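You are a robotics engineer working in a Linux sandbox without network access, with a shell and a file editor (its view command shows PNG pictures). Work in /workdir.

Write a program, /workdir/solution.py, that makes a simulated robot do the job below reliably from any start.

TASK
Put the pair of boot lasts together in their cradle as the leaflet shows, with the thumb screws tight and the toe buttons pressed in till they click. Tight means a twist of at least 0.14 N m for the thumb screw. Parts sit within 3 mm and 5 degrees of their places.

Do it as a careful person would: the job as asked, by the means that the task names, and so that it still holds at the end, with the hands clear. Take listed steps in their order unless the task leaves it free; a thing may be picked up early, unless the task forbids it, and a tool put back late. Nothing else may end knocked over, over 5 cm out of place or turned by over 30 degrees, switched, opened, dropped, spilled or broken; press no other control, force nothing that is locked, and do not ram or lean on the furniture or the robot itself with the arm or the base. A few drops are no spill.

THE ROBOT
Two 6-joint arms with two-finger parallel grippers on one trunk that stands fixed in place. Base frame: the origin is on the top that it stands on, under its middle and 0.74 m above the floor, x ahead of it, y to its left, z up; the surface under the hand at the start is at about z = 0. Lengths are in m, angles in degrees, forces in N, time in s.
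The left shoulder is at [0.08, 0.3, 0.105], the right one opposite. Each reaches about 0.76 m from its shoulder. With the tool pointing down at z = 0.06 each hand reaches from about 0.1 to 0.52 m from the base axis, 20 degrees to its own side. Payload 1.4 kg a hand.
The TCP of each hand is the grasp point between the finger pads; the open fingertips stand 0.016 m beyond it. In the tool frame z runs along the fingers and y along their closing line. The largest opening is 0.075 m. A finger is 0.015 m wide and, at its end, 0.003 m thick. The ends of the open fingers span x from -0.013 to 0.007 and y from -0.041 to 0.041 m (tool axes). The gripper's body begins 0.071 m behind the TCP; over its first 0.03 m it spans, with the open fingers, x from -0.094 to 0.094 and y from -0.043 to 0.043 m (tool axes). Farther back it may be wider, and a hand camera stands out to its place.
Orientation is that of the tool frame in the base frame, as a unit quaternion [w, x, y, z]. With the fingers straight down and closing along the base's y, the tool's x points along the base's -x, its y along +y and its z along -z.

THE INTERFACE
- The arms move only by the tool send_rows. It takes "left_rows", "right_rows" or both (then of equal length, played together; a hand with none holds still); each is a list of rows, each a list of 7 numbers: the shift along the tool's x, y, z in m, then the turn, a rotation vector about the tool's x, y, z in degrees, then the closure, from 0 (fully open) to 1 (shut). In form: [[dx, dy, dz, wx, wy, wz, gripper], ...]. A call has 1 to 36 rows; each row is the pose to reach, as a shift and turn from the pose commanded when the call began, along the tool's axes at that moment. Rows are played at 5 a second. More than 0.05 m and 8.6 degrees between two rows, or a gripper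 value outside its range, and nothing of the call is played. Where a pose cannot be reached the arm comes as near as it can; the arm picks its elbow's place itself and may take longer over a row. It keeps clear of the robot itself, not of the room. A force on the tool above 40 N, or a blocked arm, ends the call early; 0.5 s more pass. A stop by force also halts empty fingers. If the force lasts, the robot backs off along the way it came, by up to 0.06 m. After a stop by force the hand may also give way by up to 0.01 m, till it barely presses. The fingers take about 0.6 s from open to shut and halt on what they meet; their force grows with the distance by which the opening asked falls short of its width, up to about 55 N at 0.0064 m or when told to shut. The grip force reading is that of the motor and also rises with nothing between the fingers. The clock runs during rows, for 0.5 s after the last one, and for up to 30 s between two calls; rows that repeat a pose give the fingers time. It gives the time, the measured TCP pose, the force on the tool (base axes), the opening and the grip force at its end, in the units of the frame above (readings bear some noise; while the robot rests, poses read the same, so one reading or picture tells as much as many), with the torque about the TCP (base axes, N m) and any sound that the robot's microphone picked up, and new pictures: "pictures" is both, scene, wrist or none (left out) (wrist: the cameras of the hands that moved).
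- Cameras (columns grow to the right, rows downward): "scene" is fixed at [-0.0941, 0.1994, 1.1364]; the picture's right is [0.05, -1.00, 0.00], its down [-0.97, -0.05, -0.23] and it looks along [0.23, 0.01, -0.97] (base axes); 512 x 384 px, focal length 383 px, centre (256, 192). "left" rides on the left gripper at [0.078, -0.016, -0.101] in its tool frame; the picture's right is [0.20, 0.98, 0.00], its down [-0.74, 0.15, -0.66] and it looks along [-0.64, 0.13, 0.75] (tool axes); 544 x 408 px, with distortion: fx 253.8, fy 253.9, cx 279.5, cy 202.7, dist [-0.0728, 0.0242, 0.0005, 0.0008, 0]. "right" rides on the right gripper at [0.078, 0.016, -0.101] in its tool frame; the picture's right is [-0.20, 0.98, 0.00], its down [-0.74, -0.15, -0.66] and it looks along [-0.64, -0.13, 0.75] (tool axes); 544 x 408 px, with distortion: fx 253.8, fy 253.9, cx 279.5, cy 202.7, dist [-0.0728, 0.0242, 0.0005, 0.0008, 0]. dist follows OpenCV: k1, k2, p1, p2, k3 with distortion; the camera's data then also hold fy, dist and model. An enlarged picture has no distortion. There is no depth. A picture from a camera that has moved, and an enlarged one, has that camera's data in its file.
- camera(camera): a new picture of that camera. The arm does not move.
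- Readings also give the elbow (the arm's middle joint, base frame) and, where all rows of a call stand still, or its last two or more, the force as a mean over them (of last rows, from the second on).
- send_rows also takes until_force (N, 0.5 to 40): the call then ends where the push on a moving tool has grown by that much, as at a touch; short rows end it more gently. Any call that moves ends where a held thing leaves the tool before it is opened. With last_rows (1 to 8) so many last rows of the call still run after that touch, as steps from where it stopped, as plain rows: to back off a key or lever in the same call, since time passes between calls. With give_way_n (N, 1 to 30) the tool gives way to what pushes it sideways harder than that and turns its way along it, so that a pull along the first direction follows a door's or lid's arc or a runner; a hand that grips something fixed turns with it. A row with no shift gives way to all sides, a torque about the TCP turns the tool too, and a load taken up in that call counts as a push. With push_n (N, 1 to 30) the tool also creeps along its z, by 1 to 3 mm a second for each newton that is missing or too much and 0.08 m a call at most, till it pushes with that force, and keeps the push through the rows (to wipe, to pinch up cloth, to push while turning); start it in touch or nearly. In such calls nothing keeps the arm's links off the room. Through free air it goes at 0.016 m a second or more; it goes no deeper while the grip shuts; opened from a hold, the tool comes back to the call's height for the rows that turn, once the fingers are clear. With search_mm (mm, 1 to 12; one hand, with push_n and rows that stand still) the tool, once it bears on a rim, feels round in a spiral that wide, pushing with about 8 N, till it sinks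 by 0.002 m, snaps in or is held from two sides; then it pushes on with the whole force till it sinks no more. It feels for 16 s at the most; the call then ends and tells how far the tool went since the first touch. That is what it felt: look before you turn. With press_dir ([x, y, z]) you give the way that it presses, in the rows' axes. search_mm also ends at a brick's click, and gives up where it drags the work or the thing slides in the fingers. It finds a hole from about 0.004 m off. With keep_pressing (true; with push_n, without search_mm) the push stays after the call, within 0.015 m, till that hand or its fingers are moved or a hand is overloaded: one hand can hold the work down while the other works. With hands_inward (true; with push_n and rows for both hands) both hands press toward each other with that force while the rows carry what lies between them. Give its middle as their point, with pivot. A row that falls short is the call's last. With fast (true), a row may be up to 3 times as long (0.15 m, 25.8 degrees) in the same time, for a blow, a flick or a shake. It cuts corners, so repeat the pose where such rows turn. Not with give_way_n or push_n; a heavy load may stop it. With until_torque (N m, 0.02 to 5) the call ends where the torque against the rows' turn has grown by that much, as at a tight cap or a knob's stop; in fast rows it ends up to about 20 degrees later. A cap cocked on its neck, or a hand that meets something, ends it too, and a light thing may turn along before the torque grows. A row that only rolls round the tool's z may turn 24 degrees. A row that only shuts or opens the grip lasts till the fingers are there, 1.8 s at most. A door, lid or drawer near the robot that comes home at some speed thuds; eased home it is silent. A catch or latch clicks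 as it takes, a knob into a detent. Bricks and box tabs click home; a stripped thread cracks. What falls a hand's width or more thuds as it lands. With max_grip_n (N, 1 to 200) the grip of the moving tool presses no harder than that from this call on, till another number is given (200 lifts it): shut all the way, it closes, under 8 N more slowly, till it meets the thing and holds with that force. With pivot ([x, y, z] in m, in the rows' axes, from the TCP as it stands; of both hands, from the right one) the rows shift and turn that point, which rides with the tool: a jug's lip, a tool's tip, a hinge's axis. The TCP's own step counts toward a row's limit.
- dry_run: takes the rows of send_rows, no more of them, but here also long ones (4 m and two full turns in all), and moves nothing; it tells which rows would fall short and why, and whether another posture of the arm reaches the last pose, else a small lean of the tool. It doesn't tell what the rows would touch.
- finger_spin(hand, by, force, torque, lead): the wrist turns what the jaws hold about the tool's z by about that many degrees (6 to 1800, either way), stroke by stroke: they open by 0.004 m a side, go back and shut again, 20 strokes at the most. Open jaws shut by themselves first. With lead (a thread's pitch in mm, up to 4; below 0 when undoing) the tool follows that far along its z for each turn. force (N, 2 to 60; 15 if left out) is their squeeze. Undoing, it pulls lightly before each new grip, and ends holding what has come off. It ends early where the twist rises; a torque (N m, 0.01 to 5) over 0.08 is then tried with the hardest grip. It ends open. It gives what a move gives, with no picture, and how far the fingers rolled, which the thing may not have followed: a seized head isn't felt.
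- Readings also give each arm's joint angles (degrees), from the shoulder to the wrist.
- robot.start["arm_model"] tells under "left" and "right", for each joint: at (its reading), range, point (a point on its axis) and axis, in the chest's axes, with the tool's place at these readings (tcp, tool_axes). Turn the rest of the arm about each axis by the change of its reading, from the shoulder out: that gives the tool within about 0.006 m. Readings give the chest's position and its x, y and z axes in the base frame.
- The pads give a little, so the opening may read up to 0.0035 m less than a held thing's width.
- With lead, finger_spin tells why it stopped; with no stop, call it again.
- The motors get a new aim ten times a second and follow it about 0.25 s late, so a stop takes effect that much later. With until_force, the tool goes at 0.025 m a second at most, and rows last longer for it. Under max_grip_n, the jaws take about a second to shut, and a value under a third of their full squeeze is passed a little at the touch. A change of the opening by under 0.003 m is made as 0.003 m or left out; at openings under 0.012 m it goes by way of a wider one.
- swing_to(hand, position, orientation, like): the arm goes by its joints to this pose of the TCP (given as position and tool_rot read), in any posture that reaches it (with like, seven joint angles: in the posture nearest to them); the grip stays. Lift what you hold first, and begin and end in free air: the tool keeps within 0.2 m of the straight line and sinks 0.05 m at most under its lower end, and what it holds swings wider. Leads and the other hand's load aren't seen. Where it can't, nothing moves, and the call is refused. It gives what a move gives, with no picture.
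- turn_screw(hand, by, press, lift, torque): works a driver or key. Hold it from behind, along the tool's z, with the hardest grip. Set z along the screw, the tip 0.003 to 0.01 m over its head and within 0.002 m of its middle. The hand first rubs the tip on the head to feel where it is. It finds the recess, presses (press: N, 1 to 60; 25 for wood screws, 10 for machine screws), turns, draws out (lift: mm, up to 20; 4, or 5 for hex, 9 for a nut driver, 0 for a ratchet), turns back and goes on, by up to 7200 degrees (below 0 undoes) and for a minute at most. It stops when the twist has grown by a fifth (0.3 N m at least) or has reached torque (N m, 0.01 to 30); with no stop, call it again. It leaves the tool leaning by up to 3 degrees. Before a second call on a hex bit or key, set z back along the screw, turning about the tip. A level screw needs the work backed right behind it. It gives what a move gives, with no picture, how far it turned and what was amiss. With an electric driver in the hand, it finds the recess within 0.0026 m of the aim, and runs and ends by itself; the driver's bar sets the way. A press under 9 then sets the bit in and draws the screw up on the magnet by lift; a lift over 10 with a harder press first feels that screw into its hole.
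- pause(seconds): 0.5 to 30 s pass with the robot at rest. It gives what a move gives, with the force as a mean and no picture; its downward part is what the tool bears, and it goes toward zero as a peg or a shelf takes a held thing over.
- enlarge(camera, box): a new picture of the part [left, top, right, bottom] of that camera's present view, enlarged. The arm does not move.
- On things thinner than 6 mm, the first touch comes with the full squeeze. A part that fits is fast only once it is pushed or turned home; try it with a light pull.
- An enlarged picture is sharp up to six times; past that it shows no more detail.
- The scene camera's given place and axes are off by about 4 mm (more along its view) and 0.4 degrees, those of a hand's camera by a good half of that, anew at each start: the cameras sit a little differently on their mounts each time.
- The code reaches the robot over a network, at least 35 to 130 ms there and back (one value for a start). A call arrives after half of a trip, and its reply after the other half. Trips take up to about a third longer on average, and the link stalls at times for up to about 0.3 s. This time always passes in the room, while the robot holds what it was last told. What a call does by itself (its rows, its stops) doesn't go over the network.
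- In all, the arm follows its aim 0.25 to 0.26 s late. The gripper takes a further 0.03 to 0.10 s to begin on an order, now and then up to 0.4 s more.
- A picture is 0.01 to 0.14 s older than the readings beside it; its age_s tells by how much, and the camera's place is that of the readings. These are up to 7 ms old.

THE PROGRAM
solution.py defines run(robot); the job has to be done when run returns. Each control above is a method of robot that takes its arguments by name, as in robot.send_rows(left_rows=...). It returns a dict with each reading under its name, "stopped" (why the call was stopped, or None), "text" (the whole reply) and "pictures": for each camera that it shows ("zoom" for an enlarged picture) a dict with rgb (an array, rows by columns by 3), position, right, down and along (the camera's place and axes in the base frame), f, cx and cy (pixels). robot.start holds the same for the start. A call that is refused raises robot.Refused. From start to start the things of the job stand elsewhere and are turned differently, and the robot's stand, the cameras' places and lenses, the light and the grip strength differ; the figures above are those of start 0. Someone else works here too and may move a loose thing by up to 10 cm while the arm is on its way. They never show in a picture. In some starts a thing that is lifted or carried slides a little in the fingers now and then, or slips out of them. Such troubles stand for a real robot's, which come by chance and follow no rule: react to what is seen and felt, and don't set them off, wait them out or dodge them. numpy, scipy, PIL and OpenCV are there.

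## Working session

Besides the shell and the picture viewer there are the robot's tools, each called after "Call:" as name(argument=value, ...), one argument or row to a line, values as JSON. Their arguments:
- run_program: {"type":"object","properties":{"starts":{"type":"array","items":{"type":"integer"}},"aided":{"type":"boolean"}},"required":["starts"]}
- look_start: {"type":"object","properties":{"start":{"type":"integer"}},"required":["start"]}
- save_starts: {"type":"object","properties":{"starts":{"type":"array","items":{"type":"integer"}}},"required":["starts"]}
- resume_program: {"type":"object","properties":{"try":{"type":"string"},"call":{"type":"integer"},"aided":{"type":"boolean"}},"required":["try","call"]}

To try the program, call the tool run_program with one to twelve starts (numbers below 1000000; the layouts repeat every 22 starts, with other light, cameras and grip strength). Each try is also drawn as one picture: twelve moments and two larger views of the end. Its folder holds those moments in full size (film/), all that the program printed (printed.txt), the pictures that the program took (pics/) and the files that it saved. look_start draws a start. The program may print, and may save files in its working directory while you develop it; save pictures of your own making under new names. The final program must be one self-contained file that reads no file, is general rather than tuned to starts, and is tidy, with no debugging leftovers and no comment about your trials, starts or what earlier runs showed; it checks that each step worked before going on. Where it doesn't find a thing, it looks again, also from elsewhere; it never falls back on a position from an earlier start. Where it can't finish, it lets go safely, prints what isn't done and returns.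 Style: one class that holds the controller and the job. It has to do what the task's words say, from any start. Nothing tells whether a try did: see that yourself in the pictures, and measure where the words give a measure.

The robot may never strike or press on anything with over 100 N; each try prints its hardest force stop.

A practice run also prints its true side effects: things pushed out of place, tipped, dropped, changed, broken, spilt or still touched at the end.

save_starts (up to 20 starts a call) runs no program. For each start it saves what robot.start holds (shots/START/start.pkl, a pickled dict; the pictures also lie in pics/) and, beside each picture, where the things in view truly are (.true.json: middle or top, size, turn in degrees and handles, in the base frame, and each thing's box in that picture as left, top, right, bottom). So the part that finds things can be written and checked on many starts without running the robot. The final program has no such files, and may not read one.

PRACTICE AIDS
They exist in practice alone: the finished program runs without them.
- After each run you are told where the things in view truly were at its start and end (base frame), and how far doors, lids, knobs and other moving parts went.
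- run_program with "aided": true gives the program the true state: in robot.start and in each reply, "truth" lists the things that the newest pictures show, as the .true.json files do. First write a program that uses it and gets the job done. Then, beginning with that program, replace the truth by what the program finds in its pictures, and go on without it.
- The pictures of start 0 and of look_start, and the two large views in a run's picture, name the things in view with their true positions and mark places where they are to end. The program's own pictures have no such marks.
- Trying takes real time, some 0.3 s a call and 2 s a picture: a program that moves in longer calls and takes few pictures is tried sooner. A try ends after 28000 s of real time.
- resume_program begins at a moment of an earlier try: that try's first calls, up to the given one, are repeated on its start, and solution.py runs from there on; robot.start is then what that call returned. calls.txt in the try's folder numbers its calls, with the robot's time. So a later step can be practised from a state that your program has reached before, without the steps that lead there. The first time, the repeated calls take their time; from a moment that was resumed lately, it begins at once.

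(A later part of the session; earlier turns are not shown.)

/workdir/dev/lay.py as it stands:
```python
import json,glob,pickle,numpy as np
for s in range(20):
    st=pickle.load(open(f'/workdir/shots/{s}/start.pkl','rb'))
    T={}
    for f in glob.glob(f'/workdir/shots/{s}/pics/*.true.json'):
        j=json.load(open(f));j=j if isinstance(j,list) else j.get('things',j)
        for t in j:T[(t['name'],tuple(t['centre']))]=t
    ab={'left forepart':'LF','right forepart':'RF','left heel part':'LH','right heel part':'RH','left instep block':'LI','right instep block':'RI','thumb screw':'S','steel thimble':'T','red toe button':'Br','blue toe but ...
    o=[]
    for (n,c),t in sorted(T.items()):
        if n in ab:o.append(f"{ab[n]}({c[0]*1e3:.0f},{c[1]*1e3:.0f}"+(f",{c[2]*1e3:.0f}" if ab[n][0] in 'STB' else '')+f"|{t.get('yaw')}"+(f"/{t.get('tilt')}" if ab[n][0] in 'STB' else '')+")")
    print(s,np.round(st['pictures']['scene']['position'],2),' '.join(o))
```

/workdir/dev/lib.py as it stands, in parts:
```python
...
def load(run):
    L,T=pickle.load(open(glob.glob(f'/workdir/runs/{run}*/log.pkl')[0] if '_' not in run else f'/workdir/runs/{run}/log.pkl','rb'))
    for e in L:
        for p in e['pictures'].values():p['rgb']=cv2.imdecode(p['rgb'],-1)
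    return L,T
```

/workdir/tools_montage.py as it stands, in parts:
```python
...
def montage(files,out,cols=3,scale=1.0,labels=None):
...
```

```bash
cd /workdir; cat src/c_vision.py src/d_state.py
```

```text
# ----------------------------------------------------------------------------------------------------- vision

def make_view(picture):
    """An undistorted picture with its edge features and its reported camera pose."""
    rgb = picture['rgb']
    centre = np.array([picture['cx'], picture['cy']]) - 0.5
    if 'dist' in picture:
        bent, straight = (np.array([[picture['f'], 0, centre[0]], [0, fy, centre[1]], [0, 0, 1]])
                          for fy in (picture['fy'], picture['f']))
        maps = cv2.initUndistortRectifyMap(bent, np.array(picture['dist'], float), None, straight,
                                           rgb.shape[1::-1], cv2.CV_32FC1)
        rgb = cv2.remap(rgb, *maps, cv2.INTER_CUBIC, borderMode=cv2.BORDER_REPLICATE)
    axes = Rotation.from_matrix(np.c_[picture['right'], picture['down'], picture['along']]).as_matrix()
    return Record(rgb=cv2.GaussianBlur(rgb, (0, 0), 0.7), focal=picture['f'], centre=centre, tints={},
                  size=np.array(rgb.shape[1::-1]), reported=pose(axes, picture['position']))


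def project(view, points):
    """Pixels of points in the camera's frame; those behind the camera fall far outside."""
    depth = points[..., 2:]
    return np.where(depth > 0.02, view.focal * points[..., :2] / np.maximum(depth, 0.02) + view.centre, -1e4)


def in_picture(view, pixels, border=3):
    return np.all((pixels >= border) & (pixels < view.size - 1 - border), -1)


def sample(image, pixels):
    """Image values at pixels (rows x columns x 2)."""
    return cv2.remap(image, pixels.astype(np.float32), None, cv2.INTER_LINEAR, borderMode=cv2.BORDER_REPLICATE)


def ramp(values, zero, one):
    return np.clip((values - zero) / (one - zero), 0, 1)


def chroma(view):
    """Logarithms of red over green and blue over green, which depend little on shade."""
    logs = np.log(view.rgb.astype(np.float32) + 8)
    return logs[..., 0] - logs[..., 1], logs[..., 2] - logs[..., 1]


def tint(view, name):
    """How well each pixel fits a material's colour, from 0 to 1."""
    if name not in view.tints:
        red, blue = chroma(view)
        rules = {'green': lambda: ramp(red, 0, -0.12) * ramp(blue, -0.2, -0.45),
                 'brown': lambda: ramp(red, 0.14, 0.24) * ramp(red, 0.75, 0.6) * ramp(blue, -0.8, -0.6),
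                 'red': lambda: ramp(red, 0.45, 0.75) * ramp(blue, -0.5, -0.3),
                 'blue': lambda: ramp(blue - red, 0.4, 0.7),
                 'brass': lambda: ramp(blue, -0.55, -0.85) * ramp(red, 0, 0.1) * ramp(red, 0.7, 0.55),
                 'steel': lambda: np.ones_like(red)}
        view.tints[name] = np.round(255 * rules[name]()).astype(np.uint8)
    return view.tints[name]


def hidden(points, triangles, slack=1.2 * MM):
    """Which points the triangles hide; both are in the camera's frame."""
    normals = np.cross(triangles[:, 1] - triangles[:, 0], triangles[:, 2] - triangles[:, 0])
    offsets = np.sum(normals * triangles[:, 0], 1)
    facing = offsets < -1e-12
    triangles, normals, offsets = triangles[facing], normals[facing], offsets[facing]
    rays = unit(points).astype(np.float32)
    within = np.ones((len(points), len(triangles)), bool)
    for corner in range(3):
        within &= rays @ unit(np.cross(triangles[:, corner], triangles[:, corner - 2])).T.astype(np.float32) < 1e-5
    ray, face = np.nonzero(within)
    distance = offsets[face] / np.minimum(np.sum(rays[ray] * normals[face], 1), -1e-20)
    out = np.zeros(len(points), bool)
    out[ray[distance < norm(points[ray]) - slack]] = True
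    return out


def cradle_edges(shape, eye, focal):
    """The cradle's rims, and the feet of those walls that show wide enough."""
    to_eye = eye - shape.upper[:, 0]
    ahead = np.sum(shape.outward * to_eye, 1)
    width = focal * ahead * (shape.upper[:, 0, 2] - shape.lower[:, 0, 2]) / norm(to_eye) ** 2
    outer = np.arange(len(width)) < 4
    return np.r_[shape.upper[(width < 0) | (width > 3)], shape.lower[(width > 3) | (outer & (width >= 0))]]


def outline(view, thing, place, blockers):
    """Points on the edges that a thing shows at this place in the camera's frame, and the edges' directions."""
    shape, eye = thing.shape, inverse(place)[:3, 3]
    if thing.kind == 'cradle':
        edges = cradle_edges(shape, eye, view.focal)
        lift = np.zeros((len(edges), 3))
    else:
        facing = np.sum(shape.between * (eye - shape.smooth.mean(1))[:, None], -1) > 0
        rim = facing[:, 0] != facing[:, 1]
        edges = np.r_[shape.sharp, shape.smooth[rim]]
        lift = np.r_[np.zeros((len(shape.sharp), 3)), shape.between[rim].sum(1) * 0.1 * MM]
    ends = apply(place, edges)
    lengths = np.minimum(view.focal * norm(np.cross(unit(ends[:, 0]), unit(ends[:, 1]))), 1000)
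    total = np.cumsum(lengths)
    marks = np.arange(0.5, total[-1], np.clip(total[-1] / 700, 2, 7))
    edge = np.searchsorted(total, marks)
    directions = edges[edge, 1] - edges[edge, 0]
    points = edges[edge, 1] - directions * ((total[edge] - marks) / lengths[edge])[:, None]
    seen = apply(place, points + lift[edge])
    shown = in_picture(view, project(view, seen))
    shown[shown] = ~hidden(seen[shown], np.r_[apply(place, shape.triangles), blockers])
    return points[shown], unit(directions[shown])


def edge_geometry(view, place, points, directions):
    """Pixels of edge points, the edges' normals in the picture, and how a twist moves the edges along them."""
    seen = apply(place, points)
    pixels = project(view, seen)
    normals = unit(project(view, seen + 1e-4 * directions @ place[:3, :3].T) - pixels)[:, ::-1] * [1, -1]
    slopes = view.focal / seen[:, 2:] * np.c_[normals, -np.sum(normals * seen[:, :2], 1) / seen[:, 2]]
    return pixels, normals, np.c_[slopes, np.cross(seen, slopes)]


def edge_strength(view, thing, points, pixels, normals, reach):
    """Contrast along each normal, and how far the thing's colour borders on it."""
    across = pixels[:, None] + np.arange(-reach - 2, reach + 3)[:, None] * normals[:, None]
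    along = normals[:, None, ::-1] * [1, -1]
    red, green, blue = np.moveaxis(sum(sample(view.rgb, across + k * along) / 3.0 for k in (-1.3, 0, 1.3)), -1, 0)
    features = np.stack([(red + green + blue) / 3, 2 * (green - red), 1.2 * (green - blue)], -1)
    light = cv2.blur(features[..., 0], (9, 1))[:, 2:-2] + 15
    colour = sample(tint(view, thing.colour), across) / 255
    colour = np.maximum(colour[:, :-4], colour[:, 4:])
    if thing.kind == 'screw':
        colour[points[:, 2] < -6.5 * MM] = 1
    return norm(features[:, 3:-1] - features[:, 1:-3]) / light, 0.25 + 0.75 * colour


DRAWS = np.r_[np.zeros((1, 6)), np.random.default_rng(0).normal(size=(1200, 6))]
FEWEST_EDGE_POINTS = 16


def search_edges(view, thing, place, doubt, blockers):
    """The place within the doubt that puts most of the outline on edges, found from coarse to fine."""
    limit = np.inf
    for _ in range(5):
        points, directions = outline(view, thing, place, blockers)
        if len(points) < FEWEST_EDGE_POINTS:
            break
        step = 1 + len(points) // 220
        points, directions = points[::step], directions[::step]
        pixels, normals, motion = edge_geometry(view, place, points, directions)
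        narrowed = np.linalg.inv(np.linalg.inv(doubt) + motion.T @ motion / len(points) / limit ** 2)
        twists = DRAWS @ np.linalg.cholesky((narrowed + narrowed.T) / 2).T
        offsets = motion @ twists.T
        scatter = offsets.std()
        if scatter < 1:
            break
        reach = int(min(3 * scatter + 3, 90))
        contrast, colour = edge_strength(view, thing, points, pixels, normals, reach)
        scores = (np.minimum(contrast / 0.2, 1) * colour).astype(np.float32)
        scores = cv2.dilate(scores, np.ones((1, 1 + 2 * int(scatter / 6)), np.uint8))
        scores = cv2.GaussianBlur(scores, (0, 1), max(0.7, scatter / 6))
        scores -= scores.mean(1, keepdims=True)
        scores[:, [0, -1]] = 0
        columns = np.clip(np.round(offsets).astype(int) + reach, 0, 2 * reach)
        place = from_twist(twists[np.take_along_axis(scores, columns, 1).sum(0).argmax()]) @ place
        limit = scatter / 4.5
    return place


def fit_edges(view, thing, expected, doubt, blockers):
    """Fit a thing's outline to the picture, near the place expected in the camera's frame.

    Gives the place, what the edges tell about a twist of it (information and pull), and the share that matched.
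    """
    place = search_edges(view, thing, expected, doubt, blockers)
    prior = np.linalg.inv(doubt)
    for widening in (2.5, 1.4, 1):
        points, directions = outline(view, thing, place, blockers)
        if len(points) < FEWEST_EDGE_POINTS:
            return None
        pixels, normals, motion = edge_geometry(view, place, points, directions)
        tolerance = max(0.8, 0.3 * MM * view.focal / np.median(apply(place, points)[:, 2]))
        reach = int(2 * tolerance * widening + 2)
        contrast, colour = edge_strength(view, thing, points, pixels, normals, reach)
        before, middle, after = contrast[:, :-2], contrast[:, 1:-1], contrast[:, 2:]
        steps = np.arange(1 - reach, reach)
        worth = (middle >= before) * (middle > after) * ramp(middle, 0.02, 0.11) * colour[:, 1:-1]
        best = np.arange(len(points)), np.argmax(worth * middle ** 0.3 * np.exp(-2 * (steps / reach) ** 2), 1)
        fraction = np.clip((before - after)[best] / np.minimum(2 * (before - 2 * middle + after)[best], -1e-6), -1, 1)
        targets = pixels + (steps[best[1]] + fraction)[:, None] * normals
        for _ in range(4):
            pixels, _, motion = edge_geometry(view, place, points, directions)
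            errors = np.sum((targets - pixels) * normals, 1)
            matched = worth[best] / (1 + (errors / (1.5 * tolerance * widening)) ** 2) ** 2
            weighted = motion.T * matched / (2.5 * tolerance ** 2)
            information, pull = weighted @ motion, weighted @ errors
            twist = np.linalg.solve(information + prior, pull + prior @ to_twist(expected @ inverse(place)))
            place, pull = from_twist(twist) @ place, pull - information @ twist
    return Record(place=place, information=information, pull=pull, share=matched.mean(), count=len(points),
                  points=points, matched=matched)


# ------------------------------------------------------------------------------------------------- the robot's job

COLOURS = {'cradle': 'brown', 'heel': 'green', 'fore': 'green', 'instep': 'green', 'screw': 'brass',
           'thimble': 'steel'}

# What is unknown of an arm, with standard deviations: for each joint its offset, its give under one N m, its play
# and a part that drifts as the arm moves; then the seat of the camera.
OFFSET, GIVE, PLAY, DRIFT, SEAT = (slice(6 * i, 6 * i + 6) for i in range(5))
DRIFT_SIZE = np.array([0.1, 0.1, 0.12, 0.15, 0.15, 0.15])
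ARM_DOUBT = np.r_[[2.5] * 6, 0.01, 0.1, 0.1, 0.6, 0.6, 0.01, [0.12] * 6, DRIFT_SIZE, [2 * MM] * 3, [0.25 * DEGREE] * 3]

# How far the hand goes, roughly, for one degree of each joint.
JOINT_LEVERS = np.array([0.4, 0.4, 0.35, 0.25, 0.2, 0.13]) * DEGREE


class LastAssembler:
    """Drives the two arms and puts the lasts together."""

    def __init__(self, robot):
        self.robot = robot
        self.random = np.random.default_rng(0)
        self.doubt = np.zeros((0, 0))
        self.scene = Record(name='scene', errors=np.zeros(6), slot=self.new_slot(np.diag(spread((4, 4, 7), 0.4))))
        self.arms = [Record(name=name, side=side, errors=np.zeros(30), slot=self.new_slot(ARM_DOUBT ** 2),
                            q=None, sense=np.zeros(6), command=None, sag=np.zeros(6), grip=0.0, opening=FULL_OPENING,
                            held=None) for name, side in SIDES.items()]
        self.cradle = self.new_thing('cradle', 'cradle', 0)
        self.parts = [self.new_thing(f'{name} {kind}', kind, side) for kind in
                      ('fore', 'heel', 'instep', 'screw', 'thimble', 'button') for name, side in SIDES.items()]
        self.stand = stand_points()
        self.wall, self.far = 0.52, 0.43
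        self.note(robot.start)

    def new_slot(self, variances):
        """Room in the filter for some more unknowns."""
        size = len(self.doubt)
        self.doubt = np.diag(np.r_[np.diag(self.doubt), variances])
        return np.arange(size, len(self.doubt))

    def new_thing(self, name, kind, side):
        return Record(name=name, kind=kind, side=side, pose=None, holder=None, seated=False,
                      shape=cradle_shape() if kind == 'cradle' else part_shape(kind, side),
                      colour=COLOURS.get(kind, 'red' if side > 0 else 'blue'), slot=self.new_slot(np.ones(6)))

    # ------------------------------------------------------------------------------- what is where

    def known(self):
        return [thing for thing in [self.cradle] + self.parts if thing.pose is not None]

    def world_pose(self, thing):
        return thing.pose if thing.holder is None else self.tool(thing.holder) @ thing.pose

    def misreading(self, arm, q, sense):
        """By how much the joints truly stand off their readings."""
        errors = arm.errors
        return errors[OFFSET] + errors[GIVE] * weight_torques(arm.side, q) + errors[PLAY] * sense + errors[DRIFT]

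    def true_posture(self, arm):
        return arm.q + self.misreading(arm, arm.q, arm.sense)

    def tool(self, arm):
        return tool_pose(arm.side, self.true_posture(arm))

    def mount(self, arm):
        return camera_mount(arm.side) @ from_twist(arm.errors[SEAT])

    def note(self, reply):
        """Take in the readings of a reply; the drifting errors are forgotten as the arms move."""
        for arm in self.arms:
            q = np.delete(np.array(reply[f'{arm.name}_joint angles'], float), 2)
            arm.opening = max(0.0, reply[f'{arm.name}_opening'])
            if arm.q is not None and np.abs(q - arm.q).max() > 0.05:
                moved = q - arm.q
                arm.sense = np.clip(arm.sense + 4 * moved, -1, 1)
                kept = np.exp(-0.1 - norm(moved) / 30 - np.abs(moved) / 15)
                slot = arm.slot[DRIFT]
                arm.errors[DRIFT] *= kept
                self.doubt[slot] *= kept[:, None]
                self.doubt[:, slot] *= kept
                self.doubt[slot, slot] += (1 - kept ** 2) * DRIFT_SIZE ** 2
            arm.q = q
        return reply

    def put(self, thing, place, lengths, angles, holder=None):
        """Start a thing's estimate anew; its doubts are in millimetres and degrees along its parent's axes."""
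        thing.pose, thing.holder = place, holder
        self.doubt[thing.slot] = 0
        self.doubt[:, thing.slot] = 0
        self.loosen(thing, lengths, angles)

    def loosen(self, thing, lengths, angles):
        axes = twist_map(pose(thing.pose[:3, :3].T))
        self.doubt[np.ix_(thing.slot, thing.slot)] += axes @ spread(lengths, angles) @ axes.T

    def view_of(self, source, picture):
        view = make_view(picture)
        view.source, view.gripper = source, np.zeros((0, 3, 3))
        if source is not self.scene:
            view.q = posture(source.side, view.reported @ inverse(camera_mount(source.side)))
            view.q = view.q if np.abs(view.q - source.q).max() < 0.6 else source.q
            view.sense, source.q = source.sense, view.q
            view.gripper = apply(inverse(self.mount(source)), gripper_triangles(source.opening))
        view.camera = self.camera_of(view)[0]
        return view

    def camera_of(self, view):
        """Where the camera truly was, and how the filter's unknowns twist it in its own frame."""
        source, effect = view.source, np.zeros((6, len(self.doubt)))
        effect[:, source.slot[-6:]] = np.eye(6)
        if source is self.scene:
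            return view.reported @ from_twist(source.errors), effect
        frames = links(source.side, view.q + self.misreading(source, view.q, view.sense))
        camera = frames[-1] @ self.mount(source)
        points, axes = joint_lines(source.side, frames)
        joints = twist_map(inverse(camera)) @ np.c_[np.cross(points, axes), axes].T * DEGREE
        for block, factor in ((OFFSET, 1), (GIVE, weight_torques(source.side, view.q)), (PLAY, view.sense), (DRIFT, 1)):
            effect[:, source.slot[block]] = joints * factor
        return camera, effect

    def expect(self, view, thing):
        """A thing's place in the camera's frame, and how the filter's unknowns twist it."""
        camera, effect = self.camera_of(view)
        if thing.holder is view.source:
            place = inverse(self.mount(thing.holder)) @ thing.pose
            effect[:, thing.holder.slot[:-6]] = 0
        else:
            place = inverse(camera) @ self.world_pose(thing)
        effect[:, thing.slot] = -twist_map(place)
        return place, -effect

    def blockers(self, view, thing, place):
        """Triangles, in the camera's frame, of whatever may stand between the camera and a thing."""
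        toward, extent = place[:3, 3], norm(thing.shape.sparse).max()
        triangles = [view.gripper]
        for other in self.known():
            if other is not thing and other is not self.cradle:
                there = inverse(view.camera) @ self.world_pose(other)
                nearest = toward * np.clip(there[:3, 3] @ toward / (toward @ toward), 0, 1)
                if norm(there[:3, 3] - nearest) < extent + norm(other.shape.sparse).max():
                    triangles.append(apply(there, other.shape.triangles))
        return np.concatenate(triangles)

    def absorb(self, view, thing, fit):
        """Kalman update from a fitted outline, iterated because the first corrections are large."""
        own = twist_map(fit.place)
        softening = np.linalg.inv(np.eye(6) + fit.information @ own @ spread(0.12, 0.08) @ own.T)
        information, pull = softening @ fit.information, softening @ fit.pull
        done = np.zeros(len(self.doubt))
        for _ in range(3):
            place, effect = self.expect(view, thing)
            cross = self.doubt @ effect.T
            gain = cross @ np.linalg.inv(np.eye(6) + information @ effect @ cross)
            step = gain @ (information @ (to_twist(fit.place @ inverse(place)) + effect @ done) + pull) - done
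            done += step
            for source in self.arms + [self.scene]:
                source.errors += step[source.slot]
            for other in self.known():
                other.pose = other.pose @ from_twist(step[other.slot])
            if np.abs(step).max() < 0.2:
                break
        self.doubt -= gain @ information @ cross.T
        self.doubt = (self.doubt + self.doubt.T) / 2
        view.camera = self.camera_of(view)[0]

    def measure(self, view, thing, lengths=0.5, angles=0.4):
        """Fit a thing in a view, allowing that much beyond the filter's doubt; None if too little of it shows."""
        place, effect = self.expect(view, thing)
        if not in_picture(view, project(view, apply(place, thing.shape.sparse))).any():
            return None
        own = twist_map(place)
        doubt = 1.5 * effect @ self.doubt @ effect.T + own @ spread(lengths, angles) @ own.T
        return fit_edges(view, thing, place, doubt, self.blockers(view, thing, place))
```

```bash
cd /workdir; cat src/e_motion.py src/f_search.py dev/rec.py dev/x1.py dev/mock.py dev/lib.py dev/mk.sh
```

```text
    # ------------------------------------------------------------------------------- room to move

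    def arm_spheres(self, arm, postures, in_hand):
        """Centres and radii of spheres given in the tool frame, followed by those of the arm's links."""
        frames = links(arm.side, postures)
        groups = {6: in_hand, **ARM_SPHERES}
        return (np.concatenate([apply(frames[link], spheres[:, :3]) for link, spheres in groups.items()], -2),
                np.concatenate([spheres[:, 3] for spheres in groups.values()]))

    def room(self, arm, without=(), floor=0.0):
        """Everything that this arm has to keep clear of."""
        other = self.arms[arm is self.arms[0]]
        spheres = np.column_stack(self.arm_spheres(other, self.true_posture(other), hand_spheres(other.side, 0.075)))
        clouds = [self.stand, sphere_points(spheres[spheres[:, 3] > 9 * MM] + [0, 0, 0, 0.015]),
                  self.clutter_points()]
        clouds += [apply(thing.pose, thing.shape.points) for thing in self.known()
                   if thing.holder is None and not any(thing is skipped for skipped in without)]
        return Record(tree=cKDTree(np.concatenate(clouds), balanced_tree=False), floor=floor)

    def gaps(self, arm, postures, room, in_hand):
        """Free distance round each sphere of hand and arm, for each of a stack of true postures."""
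        centres, radii = self.arm_spheres(arm, postures, in_hand)
        free = np.minimum(room.tree.query(centres, distance_upper_bound=0.085, eps=0.1)[0], 0.085)
        free = np.minimum(free, np.minimum(centres[..., 2] - room.floor, self.wall - centres[..., 1]))
        upper_arm, hand = links(arm.side, postures)[1], slice(len(in_hand))
        local = apply(inverse(upper_arm), centres[..., hand, :])
        local[..., 2] -= np.clip(local[..., 2], 0, 0.264)
        free[..., hand] = np.minimum(free[..., hand], norm(local) - 0.04)
        return free - radii

    def within_limits(self, arm, postures):
        """Degrees that true postures have to spare; negative out of reach or close above the shoulder."""
        spare = np.full(postures.shape[:-1], -99.0)
        sound = ~np.isnan(postures).any(-1)
        q = postures[sound] - arm.errors[OFFSET]
        wrist = links(arm.side, q)
        ahead = np.sum((wrist[4][..., :3, 3] - shoulder(arm.side)) * wrist[0][..., :3, 0], -1)
        spare[sound] = np.minimum(np.minimum(q - LOWEST, HIGHEST - q).min(-1), (ahead - 0.06) * 300)
        return spare

    def carried(self, arm, opening=None):
        """Spheres of the hand and of what it holds."""
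        spheres = hand_spheres(arm.side, arm.opening if opening is None else opening)
        if arm.held is None:
            return spheres
        points = apply(arm.held.pose, thin(arm.held.shape.points, 0.016 if arm.held.kind in MIDDLES else 0.008))
        return np.r_[spheres, np.c_[points, np.full(len(points), 3 * MM)]]

    def free_way(self, arm, start, end, room, in_hand, margin):
        """Whether the straight way in joint space keeps the margin, or no less than its two ends do."""
        shares = np.linspace(0, 1, 3 + int(np.abs(end - start) @ JOINT_LEVERS / 0.03))
        postures = start + np.outer(shares, end - start)
        if self.within_limits(arm, postures)[1:-1].min() < 0:
            return False
        gaps = self.gaps(arm, postures, room, in_hand)
        travel = shares[:, None] * (np.abs(end - start) @ JOINT_LEVERS)
        needed = np.minimum(gaps[0] + 0.1 * travel, gaps[-1] + 0.1 * travel[::-1]) - 3 * MM
        return bool(np.all(gaps >= np.minimum(margin, needed)))

    def route(self, arm, goal, room, in_hand, margin=0.022):
        """Postures from the present one to the goal by a short free way, or None."""
        start = self.true_posture(arm)
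        if self.free_way(arm, start, goal, room, in_hand, margin):
            return [start, goal]
        scales = self.random.uniform(0.15, 1, (900, 1))
        stops = start + self.random.random((900, 1)) * (goal - start)
        stops += scales * (self.random.normal(size=(900, 6)) * [12, 14, 14, 18, 12, 25] + [0, -14, -14, 0, 0, 0])
        stops = stops[self.within_limits(arm, stops) > 2]
        stops = stops[self.gaps(arm, stops, room, in_hand).min(1) > margin + 5 * MM]
        outward, inward = (np.abs(stops - end) @ JOINT_LEVERS for end in (start, goal))
        firsts, lasts = [], []
        for stop in stops[np.argsort(outward + inward)[:90]]:
            first, last = (self.free_way(arm, end, stop, room, in_hand, margin) for end in (start, goal))
            if first and last:
                return [start, stop, goal]
            for a, b in [(stop, b) for b in lasts[:3] if first] + [(a, stop) for a in firsts[:3] if last]:
                if self.free_way(arm, a, b, room, in_hand, margin):
                    return [start, a, b, goal]
            firsts += [stop] * first
            lasts += [stop] * last
        return None

    # ------------------------------------------------------------------------------- moving

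    def resync(self, arm):
        """Make the commanded pose known again, by commanding the pose that the arm reads."""
        arm.command = tool_pose(arm.side, np.clip(arm.q, LOWEST + 0.5, HIGHEST - 0.5))
        x, y, z, w = Rotation.from_matrix(arm.command[:3, :3]).as_quat().tolist()
        try:
            self.note(self.robot.swing_to(hand=arm.name, position=arm.command[:3, 3].tolist(),
                                          orientation=[w, x, y, z], like=np.insert(arm.q, 2, 0).tolist()))
        except self.robot.Refused:
            return
        arm.sag = np.zeros(6)

    def send(self, arm, commands, **options):
        """Play commanded tool poses as rows; gives the last reply, with 'complete' false if it ended early."""
        for first in range(0, len(commands), 36):
            twists = to_twist(inverse(arm.command) @ commands[first:first + 36])
            rows = np.c_[twists[:, :3], twists[:, 3:] / DEGREE, np.full(len(twists), arm.grip)].tolist()
            reply = self.note(self.robot.send_rows(**{f'{arm.name}_rows': rows}, pictures='none', **options))
            reply['complete'] = not reply['stopped'] and 'out of reach' not in reply['text']
            if not reply['complete']:
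                arm.command = tool_pose(arm.side, arm.q + arm.sag)
                break
            arm.command = commands[first:first + 36][-1]
        return reply

    def commands_for(self, arm, postures):
        """Tool poses to command so that the arm truly takes these postures."""
        readings = postures - self.misreading(arm, postures, arm.sense)
        return tool_pose(arm.side, np.clip(readings + arm.sag, LOWEST + 0.3, HIGHEST - 0.3))

    def paced(self, commands, speed):
        """Rows along a finely sampled way that start and end gently; speed is in metres a second."""
        steps = to_twist(inverse(commands[:-1]) @ commands[1:])
        rows = np.maximum(norm(steps[:, :3]) / (speed / 5), norm(steps[:, 3:]) / (min(8, 2 + 30 * speed) * DEGREE))
        rows = np.r_[0, np.cumsum(rows + 1e-9)]
        count = int(np.ceil(rows[-1] + min(1.3, rows[-1])))
        pace = np.minimum(1, 0.55 * np.minimum(np.arange(count) + 1, count - np.arange(count) - 0.2))
        where = np.interp(np.cumsum(pace) / pace.sum() * rows[-1], rows, np.arange(len(rows)))
        before = np.minimum(where.astype(int), len(steps) - 1)
        return commands[before] @ from_twist(steps[before] * (where - before)[:, None])

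    def follow(self, arm, legs, speed, hold=1, **options):
        """Move along legs of true postures, each finely sampled, slowing down between them."""
        rows, last = [], arm.command
        for leg in legs:
            commands = self.commands_for(arm, leg)
            miss = to_twist(inverse(commands[0]) @ last)
            rows.append(self.paced(commands @ from_twist(np.outer(np.linspace(1, 0, len(leg)), miss)), speed))
            last = rows[-1][-1]
        return self.send(arm, np.concatenate(rows + [last[None]] * hold), **options)

    def travel(self, arm, goal, room=None, speed=0.22):
        """Go to a true posture through free air; false if there is no way or the arm was stopped."""
        room, in_hand = room or self.room(arm), self.carried(arm, max(arm.opening, FULL_OPENING * (1 - arm.grip)))
        stops = self.route(arm, goal, room, in_hand) or self.route(arm, goal, room, in_hand, 0.012)
        if stops is None:
            return False
        reply = self.follow(arm, [np.linspace(a, b, 40) for a, b in zip(stops, stops[1:])], speed)
        if not reply['complete']:
            self.resync(arm)
        return reply['complete']

    # ------------------------------------------------------------------------------- looking

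    def photograph(self, source):
        return self.view_of(source, self.robot.camera(camera=source.name)['pictures'][source.name])

    def zoom(self, view, points):
        """An enlarged picture round these points of the room, or None if it would show no more than the view."""
        pixels = project(view, apply(inverse(view.camera), points))
        pixels = pixels[in_picture(view, pixels, 0)]
        if len(pixels) == 0:
            return None
        low, high = pixels.min(0), pixels.max(0)
        half = view.size / 2 * max(1 / 5, np.max((high - low + 24) / view.size))
        if half[0] > 0.4 * view.size[0]:
            return None
        middle = np.clip((low + high) / 2, half, view.size - half)
        box = np.r_[np.ceil(middle - half), np.floor(middle + half)].astype(int).tolist()
        reply = self.robot.enlarge(camera=view.source.name, box=box)
        return self.view_of(view.source, reply['pictures']['zoom'])

    def lookouts(self, arm, room, count=6000, around=None):
        """Random free postures of an arm with closed fingers; near a place in the room if one is given."""
        q = self.random.uniform([-150, -35, 25, 15, 40, -110], [150, 60, 150, 84, 140, 110], (count, 6))
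        q = q[self.within_limits(arm, q) > 3]
        cameras = tool_pose(arm.side, q) @ self.mount(arm)
        keep = cameras[:, 2, 2] < -0.25
        if around is not None:
            seen = apply(inverse(cameras), around[None])[:, 0]
            keep &= (seen[:, 2] > 0.7 * norm(seen)) & (seen[:, 1] < 0)
            keep &= norm(seen) <= np.sort(norm(seen[keep]))[:700].max(initial=0)
        q = q[keep][:1500]
        return q[self.gaps(arm, q, room, self.carried(arm, 0.0)).min(1) > 0.025][:450]

    def sight(self, arm, postures, points):
        """Pixels to the millimetre at which each posture's camera would show each point; 0 where it would not."""
        cameras = tool_pose(arm.side, postures) @ self.mount(arm)
        seen = apply(inverse(cameras), points).astype(np.float32)
        depth = np.maximum(seen[..., 2], 0.02)
        across, down = seen[..., 0] / depth, seen[..., 1] / depth
        shown = (np.abs(across) < 0.9) & (down > -0.68) & (down < np.minimum(0.35, 1.2 * np.abs(across) - 0.3))
        spheres = [(0.06, 0.3 * side, z, 0.045) for side in (1, -1) for z in (0.03, 0.1)]
        spheres += [(-0.27 * z, 0, z, 0.045) for z in (0.03, 0.1, 0.17)]
        spheres += [(*centre, radius) for thing in self.known() if thing.kind in MIDDLES and thing.holder is None
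                    for centre, radius in zip(apply(thing.pose, BULK[thing.kind][:, :3]), BULK[thing.kind][:, 3])]
        spheres = np.array(spheres)
        spheres = spheres[np.max(norm(spheres[:, None, :3] - points), 1) > 1.3 * spheres[:, 3]]
        own, radii = self.arm_spheres(arm, postures, np.zeros((0, 4)))
        centres = apply(inverse(cameras), np.concatenate([np.tile(spheres[:, :3], (len(own), 1, 1)), own[:, :3]], 1))
        distance, rays = norm(seen), unit(seen)
        for centre, radius in zip(np.moveaxis(centres.astype(np.float32), 1, 0), np.r_[spheres[:, 3], radii]):
            along = (rays @ centre[..., None])[..., 0]
            shown &= (along < 0) | (along > distance) | (np.sum(centre ** 2, -1)[:, None] - along ** 2 > radius ** 2)
        steepness = np.clip((cameras[:, None, 2, 3] - points[:, 2]) / distance, 0, 1)
        return shown * 0.254 / distance * np.sqrt(steepness)

    def clutter_points(self):
        return np.array([(x, y, max(0, 1.456 * (x - self.far))) for x in np.arange(self.far, self.far + 0.2, 0.01)
                         for y in np.arange(-0.8, 0.8, 0.015)])


import pickle, time
np.set_printoptions(precision=3,suppress=True,linewidth=170)
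class Rec:
    "logs all calls"
    def __init__(s,robot):
        s.r=robot;s.start=robot.start;s.Refused=robot.Refused;s.log=[];s.tag='';s.truth={};s.add('start',{},robot.start)
    def add(s,n,kw,r):
        for th in r.get('truth') or []:
            key=[k for k,t in s.truth.items() if t['name']==th['name'] and (np.linalg.norm(np.subtract(t['centre'],th['centre']))<.01 or th['name'] not in('thumb screw','steel thimble','leaflet','black tread block'))]
            s.truth[key[0] if key else len(s.truth)]=th
        e=dict(r);e['call']=n;e['kw']=kw;e['tag']=s.tag;e.pop('arm_model',None)
        e['pictures']={k:{**p,'rgb':cv2.imencode('.png',p['rgb'])[1]} for k,p in (r.get('pictures') or {}).items()}
        s.log.append(e)
    def __getattr__(s,n):
        def f(**kw):
            r=getattr(s.r,n)(**kw);s.add(n,kw,r)
            if r.get('stopped') or 'out of reach' in r['text']:print('STOP',len(s.log)-1,s.tag,r.get('stopped'),[l[:150] for l in r['text'].split('\n') if 'reach' in l][:1])
            return r
        return f
    def save(s): pickle.dump((s.log,list(s.truth.values())),open('log.pkl','wb'))
def run(robot):
    R=Rec(robot)
    try: go(R)
    finally: R.save()
def go(R):
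    J=LastAssembler(R);t0=time.time()
    for a in J.arms:
        J.resync(a);a.grip=1.0
        q=J.true_posture(a);J.follow(a,[np.linspace(q,[0 if a.side>0 else 20,-10,60,70,90,0],40)],.22)
    R.tag='scene';J.photograph(J.scene)
    cells=grid(np.arange(-.08,.63,.025),np.arange(-.33,.8,.025),[0.01])
    cells=cells[(norm(cells[:,:2])>.05)&(norm(np.abs(cells[:,:2])-[.06,.3])>.05)];want=np.ones(len(cells))
    R.tag='survey'
    for a,n in zip(J.arms,(11,4)):
        room=J.room(a,floor=.11);Q=J.lookouts(a,room);S=ramp(J.sight(a,Q,cells),.3,.75)*.85
        for k in range(n):
            gain=S@want;cost=.8+np.abs(Q-a.q)@JOINT_LEVERS;i=np.argmax(gain/cost)
            if J.travel(a,Q[i],room):
                J.photograph(a);want*=1-S[i]
            else: print('no way');S[i]=0
        print(a.name,len(Q),want.mean().round(2),round(time.time()-t0))
        if a.side<0:J.travel(a,np.array([20,-10,60,70,90,0.]),room);break
        for th in list(R.truth.values()):
            if any(k in th['name'] for k in('screw','thimble','button')):
                c=np.array(th['centre']);Q=J.lookouts(a,room,20000,c)
                if len(Q)==0:continue
                s=J.sight(a,Q,c[None])[:,0];i=np.argmax(s/(3+np.abs(Q-a.q)@JOINT_LEVERS));R.tag='close '+th['name']
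                if J.travel(a,Q[i],room):
                    v=J.photograph(a);J.zoom(v,c+grid(*[[-.035,.035]]*3))
        R.tag='survey';J.travel(a,np.array([0,-10,60,70,90,0.]),room)
"kinematic stand-in for the robot, to shake out coding errors"
from lib import *
class Mock:
    class Refused(Exception):pass
    def __init__(s,n):
        s.start=pickle.load(open(f'/workdir/shots/{n}/start.pkl','rb'));s.st=dict(s.start);s.n=0;s.rows=0
        s.T={h:tool_pose(sd,np.delete(s.st[h+'_joint angles'],2)) for h,sd in SIDES.items()}
        import json;s.st['truth']=s.start['truth']=json.load(open(f'/workdir/shots/{n}/pics/000_scene.true.json'))['things']
    def rep(s,p={}):
        for h,sd in SIDES.items():s.st[h+'_joint angles']=np.insert(posture(sd,s.T[h]),2,0).tolist()
        return {**s.st,'stopped':None,'text':'','pictures':p}
    def swing_to(s,hand,position,orientation,like):
        s.T[hand]=tool_pose(SIDES[hand],np.delete(like,2));return s.rep()
    def send_rows(s,**kw):
        for h in SIDES:
            if h+'_rows' in kw:
                r=np.array(kw[h+'_rows']);P=from_twist(np.c_[r[:,:3],r[:,3:6]*DEGREE]);d=to_twist(inverse(np.r_[np.eye(4)[None],P[:-1]])@P)
                assert len(r)<=36 and norm(d[:,:3]).max()<.05 and norm(d[:,3:]).max()<8.6*DEGREE,(norm(d[:,:3]).max(),norm(d[:,3:]).max()/DEGREE)
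                s.T[h]=s.T[h]@P[-1];s.rows+=len(r);s.st[h+'_opening']=.075*(1-r[-1,6])
        return s.rep()
    def pic(s,c):
        p=dict(s.start['pictures'][c])
        if c!='scene':C=s.T[c]@camera_mount(SIDES[c]);p.update(position=C[:3,3],right=C[:3,0],down=C[:3,1],along=C[:3,2])
        return p
    def camera(s,camera):return {'text':'','pictures':{camera:s.pic(camera)}}
    def enlarge(s,camera,box):return {'text':'','pictures':{'zoom':s.pic(camera)}}
import glob,sys,pickle,time,os
sys.path.insert(0,'/workdir')
from tools_montage import montage
_src=''.join(open(f).read() for f in sorted(glob.glob('/workdir/src/[a-w]_*.py')))
open('/workdir/tmp/all_src.py','w').write(_src)
exec(compile(_src,'/workdir/tmp/all_src.py','exec'))
np.set_printoptions(precision=3,suppress=True,linewidth=170)
class Fake:
    def __init__(s,st): s.start=st
def show(view,fits,sc=1.5,gamma=.8):
    im=cv2.resize((255*(view.rgb[...,::-1]/255.)**gamma).astype(np.uint8),None,fx=sc,fy=sc,interpolation=cv2.INTER_CUBIC)
    for f in fits:
        if f is None:continue
        U=(project(view,apply(f.place,f.points))+.5)*sc-.5
        for u,m in zip(U,f.matched):
            if abs(u).max()<3000:cv2.circle(im,tuple(np.round(u*16).astype(int).tolist()),12,(0,255,255) if m>.4 else (0,0,255),-1,cv2.LINE_AA,4)
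        cv2.putText(im,'%.2f'%f.share,tuple(np.median(U,0).astype(int).tolist()),0,.5,(255,0,255),2)
    return im
KINDS={'forepart':'fore','heel part':'heel','instep block':'instep'}
def truth_pose(J,th):
    "-> thing,pose for green parts"
    n=th['name'].split(' ',1)
    if n[-1] not in KINDS:return None,None
    t=[p for p in J.parts if p.name==n[0]+' '+KINDS[n[1]]][0];P=t.shape.points;c=(P.min(0)+P.max(0))/2
    return t,shift(*th['centre'])@turn(Z,th['yaw'])@shift(*-c)
def load(run):
    L,T=pickle.load(open(glob.glob(f'/workdir/runs/{run}*/log.pkl')[0] if '_' not in run else f'/workdir/runs/{run}/log.pkl','rb'))
    for e in L:
        for p in e['pictures'].values():p['rgb']=cv2.imdecode(p['rgb'],-1)
    return L,T
#!/bin/bash
cd /workdir; cat src/[a-w]_*.py dev/rec.py dev/$1 > solution.py; python3 -m py_compile solution.py
```

View /workdir/start0/pics/000_scene.png

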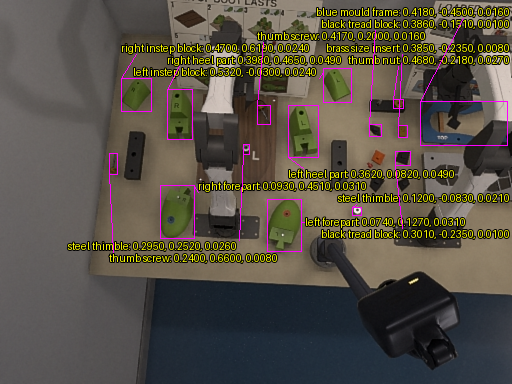

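```bash
cd /workdir; python3 dev/lay.py | head -80; cat shots/0/pics/000_scene.true.json | head -c 3500; ls runs; cat tools_montage.py
```

```text
0 [-0.09  0.2   1.14] LF(74,127|-10.0) LH(362,82|-168.0) LI(532,-30|-150.0) RF(93,451|162.0) RH(398,465|-177.0) RI(470,619|145.0) T(120,-83,21|-118.0/0) T(295,252,26|95.0/0) S(240,660,8|4.0/81) S(417,200,16|-149.0/89)
1 [-0.31  0.34  1.44] Bb(113,598,7|23.0/90) leaf(597,-350|-90.0) leaf(600,382|-91.0) LF(196,188|-10.0) LH(372,179|175.0) LI(487,79|-166.0) RF(243,569|167.0) RH(417,574|177.0) RI(426,694|-167.0) T(113,422,21|-69.0/0) T(141,93,21|-92.0/0) S(123,695,7|117.0/81) S(264,58,36|55.0/8)
2 [ 0.06 -0.63  0.7 ] Bb(339,538,7|-114.0/90) LF(252,-20|-177.0) LH(417,-14|-177.0) LI(509,-109|177.0) Br(250,-202,7|97.0/90) RF(221,396|170.0) RH(417,374|177.0) RI(523,487|-165.0) T(156,65,21|162.0/0) T(292,124,26|80.0/0) S(72,174,8|28.0/81) S(106,-125,7|-179.0/81)
3 [-0.27 -0.5   0.72] leaf(547,230|-90.0) LF(202,30|-177.0) LH(367,36|-177.0) LI(392,-60|-174.0) Br(290,-130,7|-118.0/90) RF(54,485|-157.0) RH(302,415|-179.0) RI(349,571|-157.0) T(124,187,21|-165.0/0) T(128,257,21|18.0/0) S(54,96,7|145.0/81) S(450,508,8|106.0/81)
4 [-0.09  0.31  1.1 ] Bb(307,416,10|-147.0/180) LF(188,103|-37.0) LH(417,86|-177.0) LI(456,-57|-178.0) Br(217,-110,7|79.0/90) RF(114,487|59.0) RH(376,471|-160.0) RI(455,619|176.0) T(129,611,21|-69.0/0) T(316,70,21|-19.0/0) S(305,559,7|57.0/81) S(405,159,15|-61.0/97)
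5 [-0.26 -0.48  0.81] leaf(547,-400|-90.0) LF(81,127|-16.0) LH(354,172|-173.0) LI(363,-6|-178.0) Br(271,261,12|-97.0/90) RF(136,527|41.0) RH(360,506|165.0) RI(377,649|179.0) T(249,299,26|-6.0/0) T(451,24,21|-115.0/0) S(221,201,14|-52.0/95) S(495,587,8|-155.0/81)
6 [-0.1   0.04  0.63] leaf(597,-350|-90.0) leaf(597,380|-90.0) LF(213,202|168.0) LH(417,186|-177.0) LI(474,83|-170.0) RF(206,569|-28.0) RH(406,566|-176.0) RI(467,672|150.0) T(372,9,21|-143.0/0) T(422,752,21|13.0/0) S(63,102,8|-160.0/81) S(330,751,7|67.0/81)
7 [-0.49 -0.69  0.93] LF(202,-70|-177.0) LH(367,-64|-177.0) LI(398,-198|-154.0) Br(222,65,12|26.0/90) RF(211,329|-79.0) RH(367,324|177.0) RI(440,447|165.0) T(-15,308,21|127.0/0) T(98,74,21|-66.0/0) S(52,-103,7|173.0/81) S(157,210,15|141.0/89)
8 [0.04 0.2  1.13] Bb(332,282,19|152.0/90) LF(232,102|40.0) LH(417,86|-177.0) LI(436,-65|176.0) Br(322,-126,7|-113.0/90) RF(195,475|26.0) RH(414,467|174.0) RI(498,579|-178.0) T(139,671,21|-114.0/0) T(391,150,21|-2.0/0) S(235,236,15|174.0/87)
9 [ 0.03 -0.5   0.91] Bb(139,187,7|-92.0/90) LF(229,-182|128.0) LH(403,-149|-178.0) LI(519,-285|152.0) Br(450,-25,12|147.0/90) RF(254,265|-1.0) RH(417,224|177.0) RI(487,340|-179.0) T(115,92,21|33.0/0) T(368,73,26|53.0/0) S(101,-36,7|-151.0/81) S(198,170,8|-142.0/81)
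10 [-0.34  0.23  1.41] Bb(142,616,7|-179.0/90) LF(246,98|45.0) LH(417,86|-177.0) LI(457,-54|159.0) Br(421,146,7|106.0/90) RF(174,487|165.0) RH(417,474|177.0) RI(471,595|-159.0) T(111,105,21|77.0/0) T(390,646,21|116.0/0) S(205,657,8|127.0/81) S(389,209,16|-74.0/89)
11 [-0.27  0.19  1.42] Bb(306,360,12|113.0/90) LF(252,80|-177.0) LH(417,86|-177.0) LI(467,-43|-173.0) Br(374,150,7|-43.0/90) RF(67,556|-45.0) RH(307,453|-178.0) RI(413,558|-173.0) T(184,479,21|153.0/0) T(341,235,26|-139.0/0) S(74,135,7|164.0/81) S(442,639,8|-19.0/81)
12 [-0.16  0.42  1.45] Bb(229,340,12|91.0/90) LF(125,116|176.0) LH(391,79|12.0) LI(401,-71|169.0) Br(511,-23,7|-166.0/90) RF(123,505|-146.0) RH(341,450|9.0) RI(498,610|-156.0) T(157,-29,21|-90.0/0) T(178,319,21|21.0/0) S(251,212,14|-140.0/85) S(381,335,16|-102.0/89)
13 [-0.21 -0.46  0.83] Bb(166,261,7|178.0/90) LF(169,80|3.0) LH(381,95|-17.0) LI(469,-38|176.0) Br(212,217,12|-150.0/90) RF(183,500|-5.0) RH(378,464|172.0) RI(427,564|-174.0) T(387,-93,21|126.0/0) T(573,615,21|1.0/0) S(220,-80,7|-151.0/81) S(577,540,7|-53.0/81)
14 [ 0.03 -0.46  0.86] Bb(227,223,12|-97.0/90) LF(202,-7|-41.0) LH(387,-1|175.0) LI(400,-105|-177.0) Br(217,170,19|-38.0/90) RF(208,391|153.0) RH(417,374|177.0) RI(496,500|-175.0) T(288,222,26|93.0/0) S(262,575,7|-99.0/81)
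15 [-0.32 -0.55  0.71] leaf(547,-400|-90.0) leaf(547,330|-90.0) LF(112,165|176.0) LH(367,136|-177.0) LI(388,8|-163.0) Br(174,-21,7|-132.0/90) RF(40,477|72.0) RH(335,516|-23.0) T(-19,636,21|62.0/0) T(57,76,21|-69.0/0) S(268,-41,8|-34.0/81) S(345,372,16|-137.0/89)
16 [-0.37 -0.78  1.48] Bb(525,621,7|85.0/90) leaf(588,373|-92.0) leaf(597,-350|-90.0) LF(210,197|26.0) LH(395,172|-171.0) LI(422,64|174.0) RF(74,455|145.0) RH(392,544|163.0) T(300,769,21|156.0/0) T(341,10,21|-46.0/0) S(409,339,13|-4.0/81)
17 [-0.17 -0.43  0.88] Bb(122,145,7|46.0/90) LF(184,-116|71.0) LH(411,-105|-179.0) LI(427,-194|-176.0) Br(521,-241,7|137.0/90) RF(244,296|172.0) RH(417,274|177.0) RI(531,380|-173.0) T(92,77,21|4.0/0) T(143,188,21|81.0/0) S(68,-102,7|100.0/81) S(230,470,8|41.0/81)
18 [-0.67 -0.97  1.06] leaf(587,473|-87.0) leaf(597,-350|-90.0) LF(213,212|177.0) LH(417,186|-177.0) LI(407,60|-179.0) Br(513,104,7|123.0/90) RF(99,524|60.0) RH(381,583|-174.0) T(237,94,21|-127.0/0) S(105,723,8|44.0/81) S(597,112,8|-142.0/81)
19 [-0.39 -0.57  0.32] Bb(246,124,12|179.0/90) LF(212,-135|-156.0) LH(399,-103|-172.0) LI(477,-212|-164.0) Br(484,-280,7|88.0/90) RF(213,256|-163.0) RH(417,274|177.0) RI(443,379|-174.0) T(372,-184,21|-134.0/0) T(441,448,21|62.0/0) S(331,45,16|59.0/89)
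{"time_s": 0.0, "things": [{"name": "left forepart", "centre": [0.074, 0.127, 0.031], "size": [0.155, 0.094, 0.062], "yaw": -10.0, "tilt": 0, "foot_top_z": [0.0, 0.062], "box": [267, 199, 301, 251]}, {"name": "left heel part", "centre": [0.362, 0.082, 0.049], "size": [0.137, 0.074, 0.098], "yaw": -168.0, "tilt": 0, "foot_top_z": [0.0, 0.098], "box": [288, 105, 318, 157]}, {"name": "left instep block", "centre": [0.532, -0.03, 0.024], "size": [0.082, 0.068, 0.048], "yaw": -150.0, "tilt": 0, "foot_top_z": [0.0, 0.048], "box": [323, 68, 351, 102]}, {"name": "steel thimble", "centre": [0.12, -0.083, 0.021], "size": [0.021, 0.021, 0.042], "yaw": -118.0, "tilt": 0, "foot_top_z": [0.0, 0.042], "box": [352, 207, 361, 215]}, {"name": "right forepart", "centre": [0.093, 0.451, 0.031], "size": [0.155, 0.094, 0.062], "yaw": 162.0, "tilt": 0, "foot_top_z": [0.0, 0.062], "box": [160, 185, 194, 238]}, {"name": "right heel part", "centre": [0.398, 0.465, 0.049], "size": [0.137, 0.074, 0.098], "yaw": -177.0, "tilt": 0, "foot_top_z": [0.0, 0.098], "box": [167, 89, 192, 139]}, {"name": "right instep block", "centre": [0.47, 0.619, 0.024], "size": [0.082, 0.068, 0.048], "yaw": 145.0, "tilt": 0, "foot_top_z": [0.0, 0.048], "box": [121, 78, 151, 111]}, {"name": "steel thimble", "centre": [0.295, 0.252, 0.026], "size": [0.021, 0.021, 0.042], "yaw": 95.0, "tilt": 0, "foot_top_z": [0.005, 0.047], "box": [243, 144, 249, 154]}, {"name": "thumb screw", "centre": [0.417, 0.2, 0.016], "size": [0.022, 0.022, 0.065], "yaw": -149.0, "tilt": 89, "foot_top_z": [0.004, 0.027], "box": [257, 105, 270, 124]}, {"name": "thumb screw", "centre": [0.24, 0.66, 0.008], "size": [0.022, 0.022, 0.065], "yaw": 4.0, "tilt": 81, "foot_top_z": [-0.008, 0.024], "box": [109, 153, 117, 174]}, {"name": "brass size insert", "centre":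 [0.385, -0.235, 0.008], "size": [0.022, 0.034, 0.016], "yaw": -90.0, "tilt": 0, "foot_top_z": [0.0, 0.016], "box": [398, 125, 407, 137]}, {"name": "thumb nut", "centre": [0.468, -0.218, 0.027], "size": [0.027, 0.027, 0.018], "yaw": 90.0, "tilt": 0, "foot_top_z": [0.018, 0.036], "box": [393, 99, 403, 108]}, {"name": "black tread block", "centre": [0.301, -0.235, 0.01], "size": [0.043, 0.048, 0.02], "yaw": -97.0, "tilt": 0, "foot_top_z": [0.0, 0.02], "box": [395, 151, 410, 165]}, {"name": "guide pin", "centre": [0.468, -0.158, 0.027], "size": [0.01, 0.01, 0.045], "yaw": 90.0, "tilt": 0, "foot_top_z": [0.004, 0.049]}, {"name": "black tread block", "centre": [0.386, -0.151, 0.01], "size": [0.041, 0.031, 0.02], "yaw": -101.0, "tilt": 0, "foot_top_z": [0.0, 0.02], "box": [369, 124, 381, 136]}, {"name": "blue mould frame", "centre": [0.418, -0.45, 0.016], "size": [0.31, 0.14, 0.008], "yaw": -90.0, "tilt": 0, "foot_top_z": [0.012, 0.02], "box": [420, 101, 507, 145]}]}002_start1
003_start8
004_start8
005_start11
005_start13
005_start19
005_start2
005_start5
005_start8
006_start10
006_start11
006_start8
007_start4
008_start10
008_start12
008_start8
009_start11
009_start4
010_start11
011_start13
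011_start16
011_start7
011_start8
012_start16
import sys,cv2,numpy as np
def montage(files,out,cols=3,scale=1.0,labels=None):
    ims=[cv2.imread(f) if isinstance(f,str) else f for f in files]
    ims=[cv2.resize(i,None,fx=scale,fy=scale,interpolation=cv2.INTER_CUBIC if scale>1 else cv2.INTER_AREA) for i in ims]
    h=max(i.shape[0] for i in ims);w=max(i.shape[1] for i in ims)
    rows=(len(ims)+cols-1)//cols
    M=np.zeros((rows*h,cols*w,3),np.uint8)
    for k,i in enumerate(ims):
        M[k//cols*h:k//cols*h+i.shape[0],k%cols*w:k%cols*w+i.shape[1]]=i
        t=labels[k] if labels else (files[k][-28:] if isinstance(files[k],str) else str(k))
        cv2.putText(M,t,(k%cols*w+4,k//cols*h+h-6),0,0.45,(0,255,255),1)
    cv2.imwrite(out,M)
if __name__=='__main__':
    montage(sys.argv[4:],sys.argv[1],int(sys.argv[2]),float(sys.argv[3]))
```

```bash
cd /workdir; export OMP_NUM_THREADS=1 OPENBLAS_NUM_THREADS=1; cat > dev/t.py <<'E'
from lib import *
L,T=load('012_start16')
ims=[];lab=[]
for i,e in enumerate(L):
    for k,p in e['pictures'].items():
        ims.append(p['rgb'][...,::-1].copy());lab.append(f'{i} {k} {e["tag"]}')
print(len(ims),lab)
montage(ims[:12],'/workdir/tmp/m.png',4,.75,lab)
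E
rm -f tmp/m.png; cd dev; python3 t.py
```

```text
29 ['0 scene ', '0 right ', '0 left ', '5 scene scene', '7 left survey', '9 left survey', '11 left survey', '13 left survey', '15 left survey', '17 left survey', '19 left survey', '21 left survey', '23 left survey', '25 left survey', '27 left survey', '29 left close steel thimble', '30 zoom close steel thimble', '32 left close steel thimble', '33 zoom close steel thimble', '35 left close thumb screw', '36 zoom close thumb screw', '38 left close blue toe button', '39 zoom close blue toe button', '41 left close red toe button', '42 zoom close red toe button', '45 right survey', '47 right survey', '49 right survey', '51 right survey']
```

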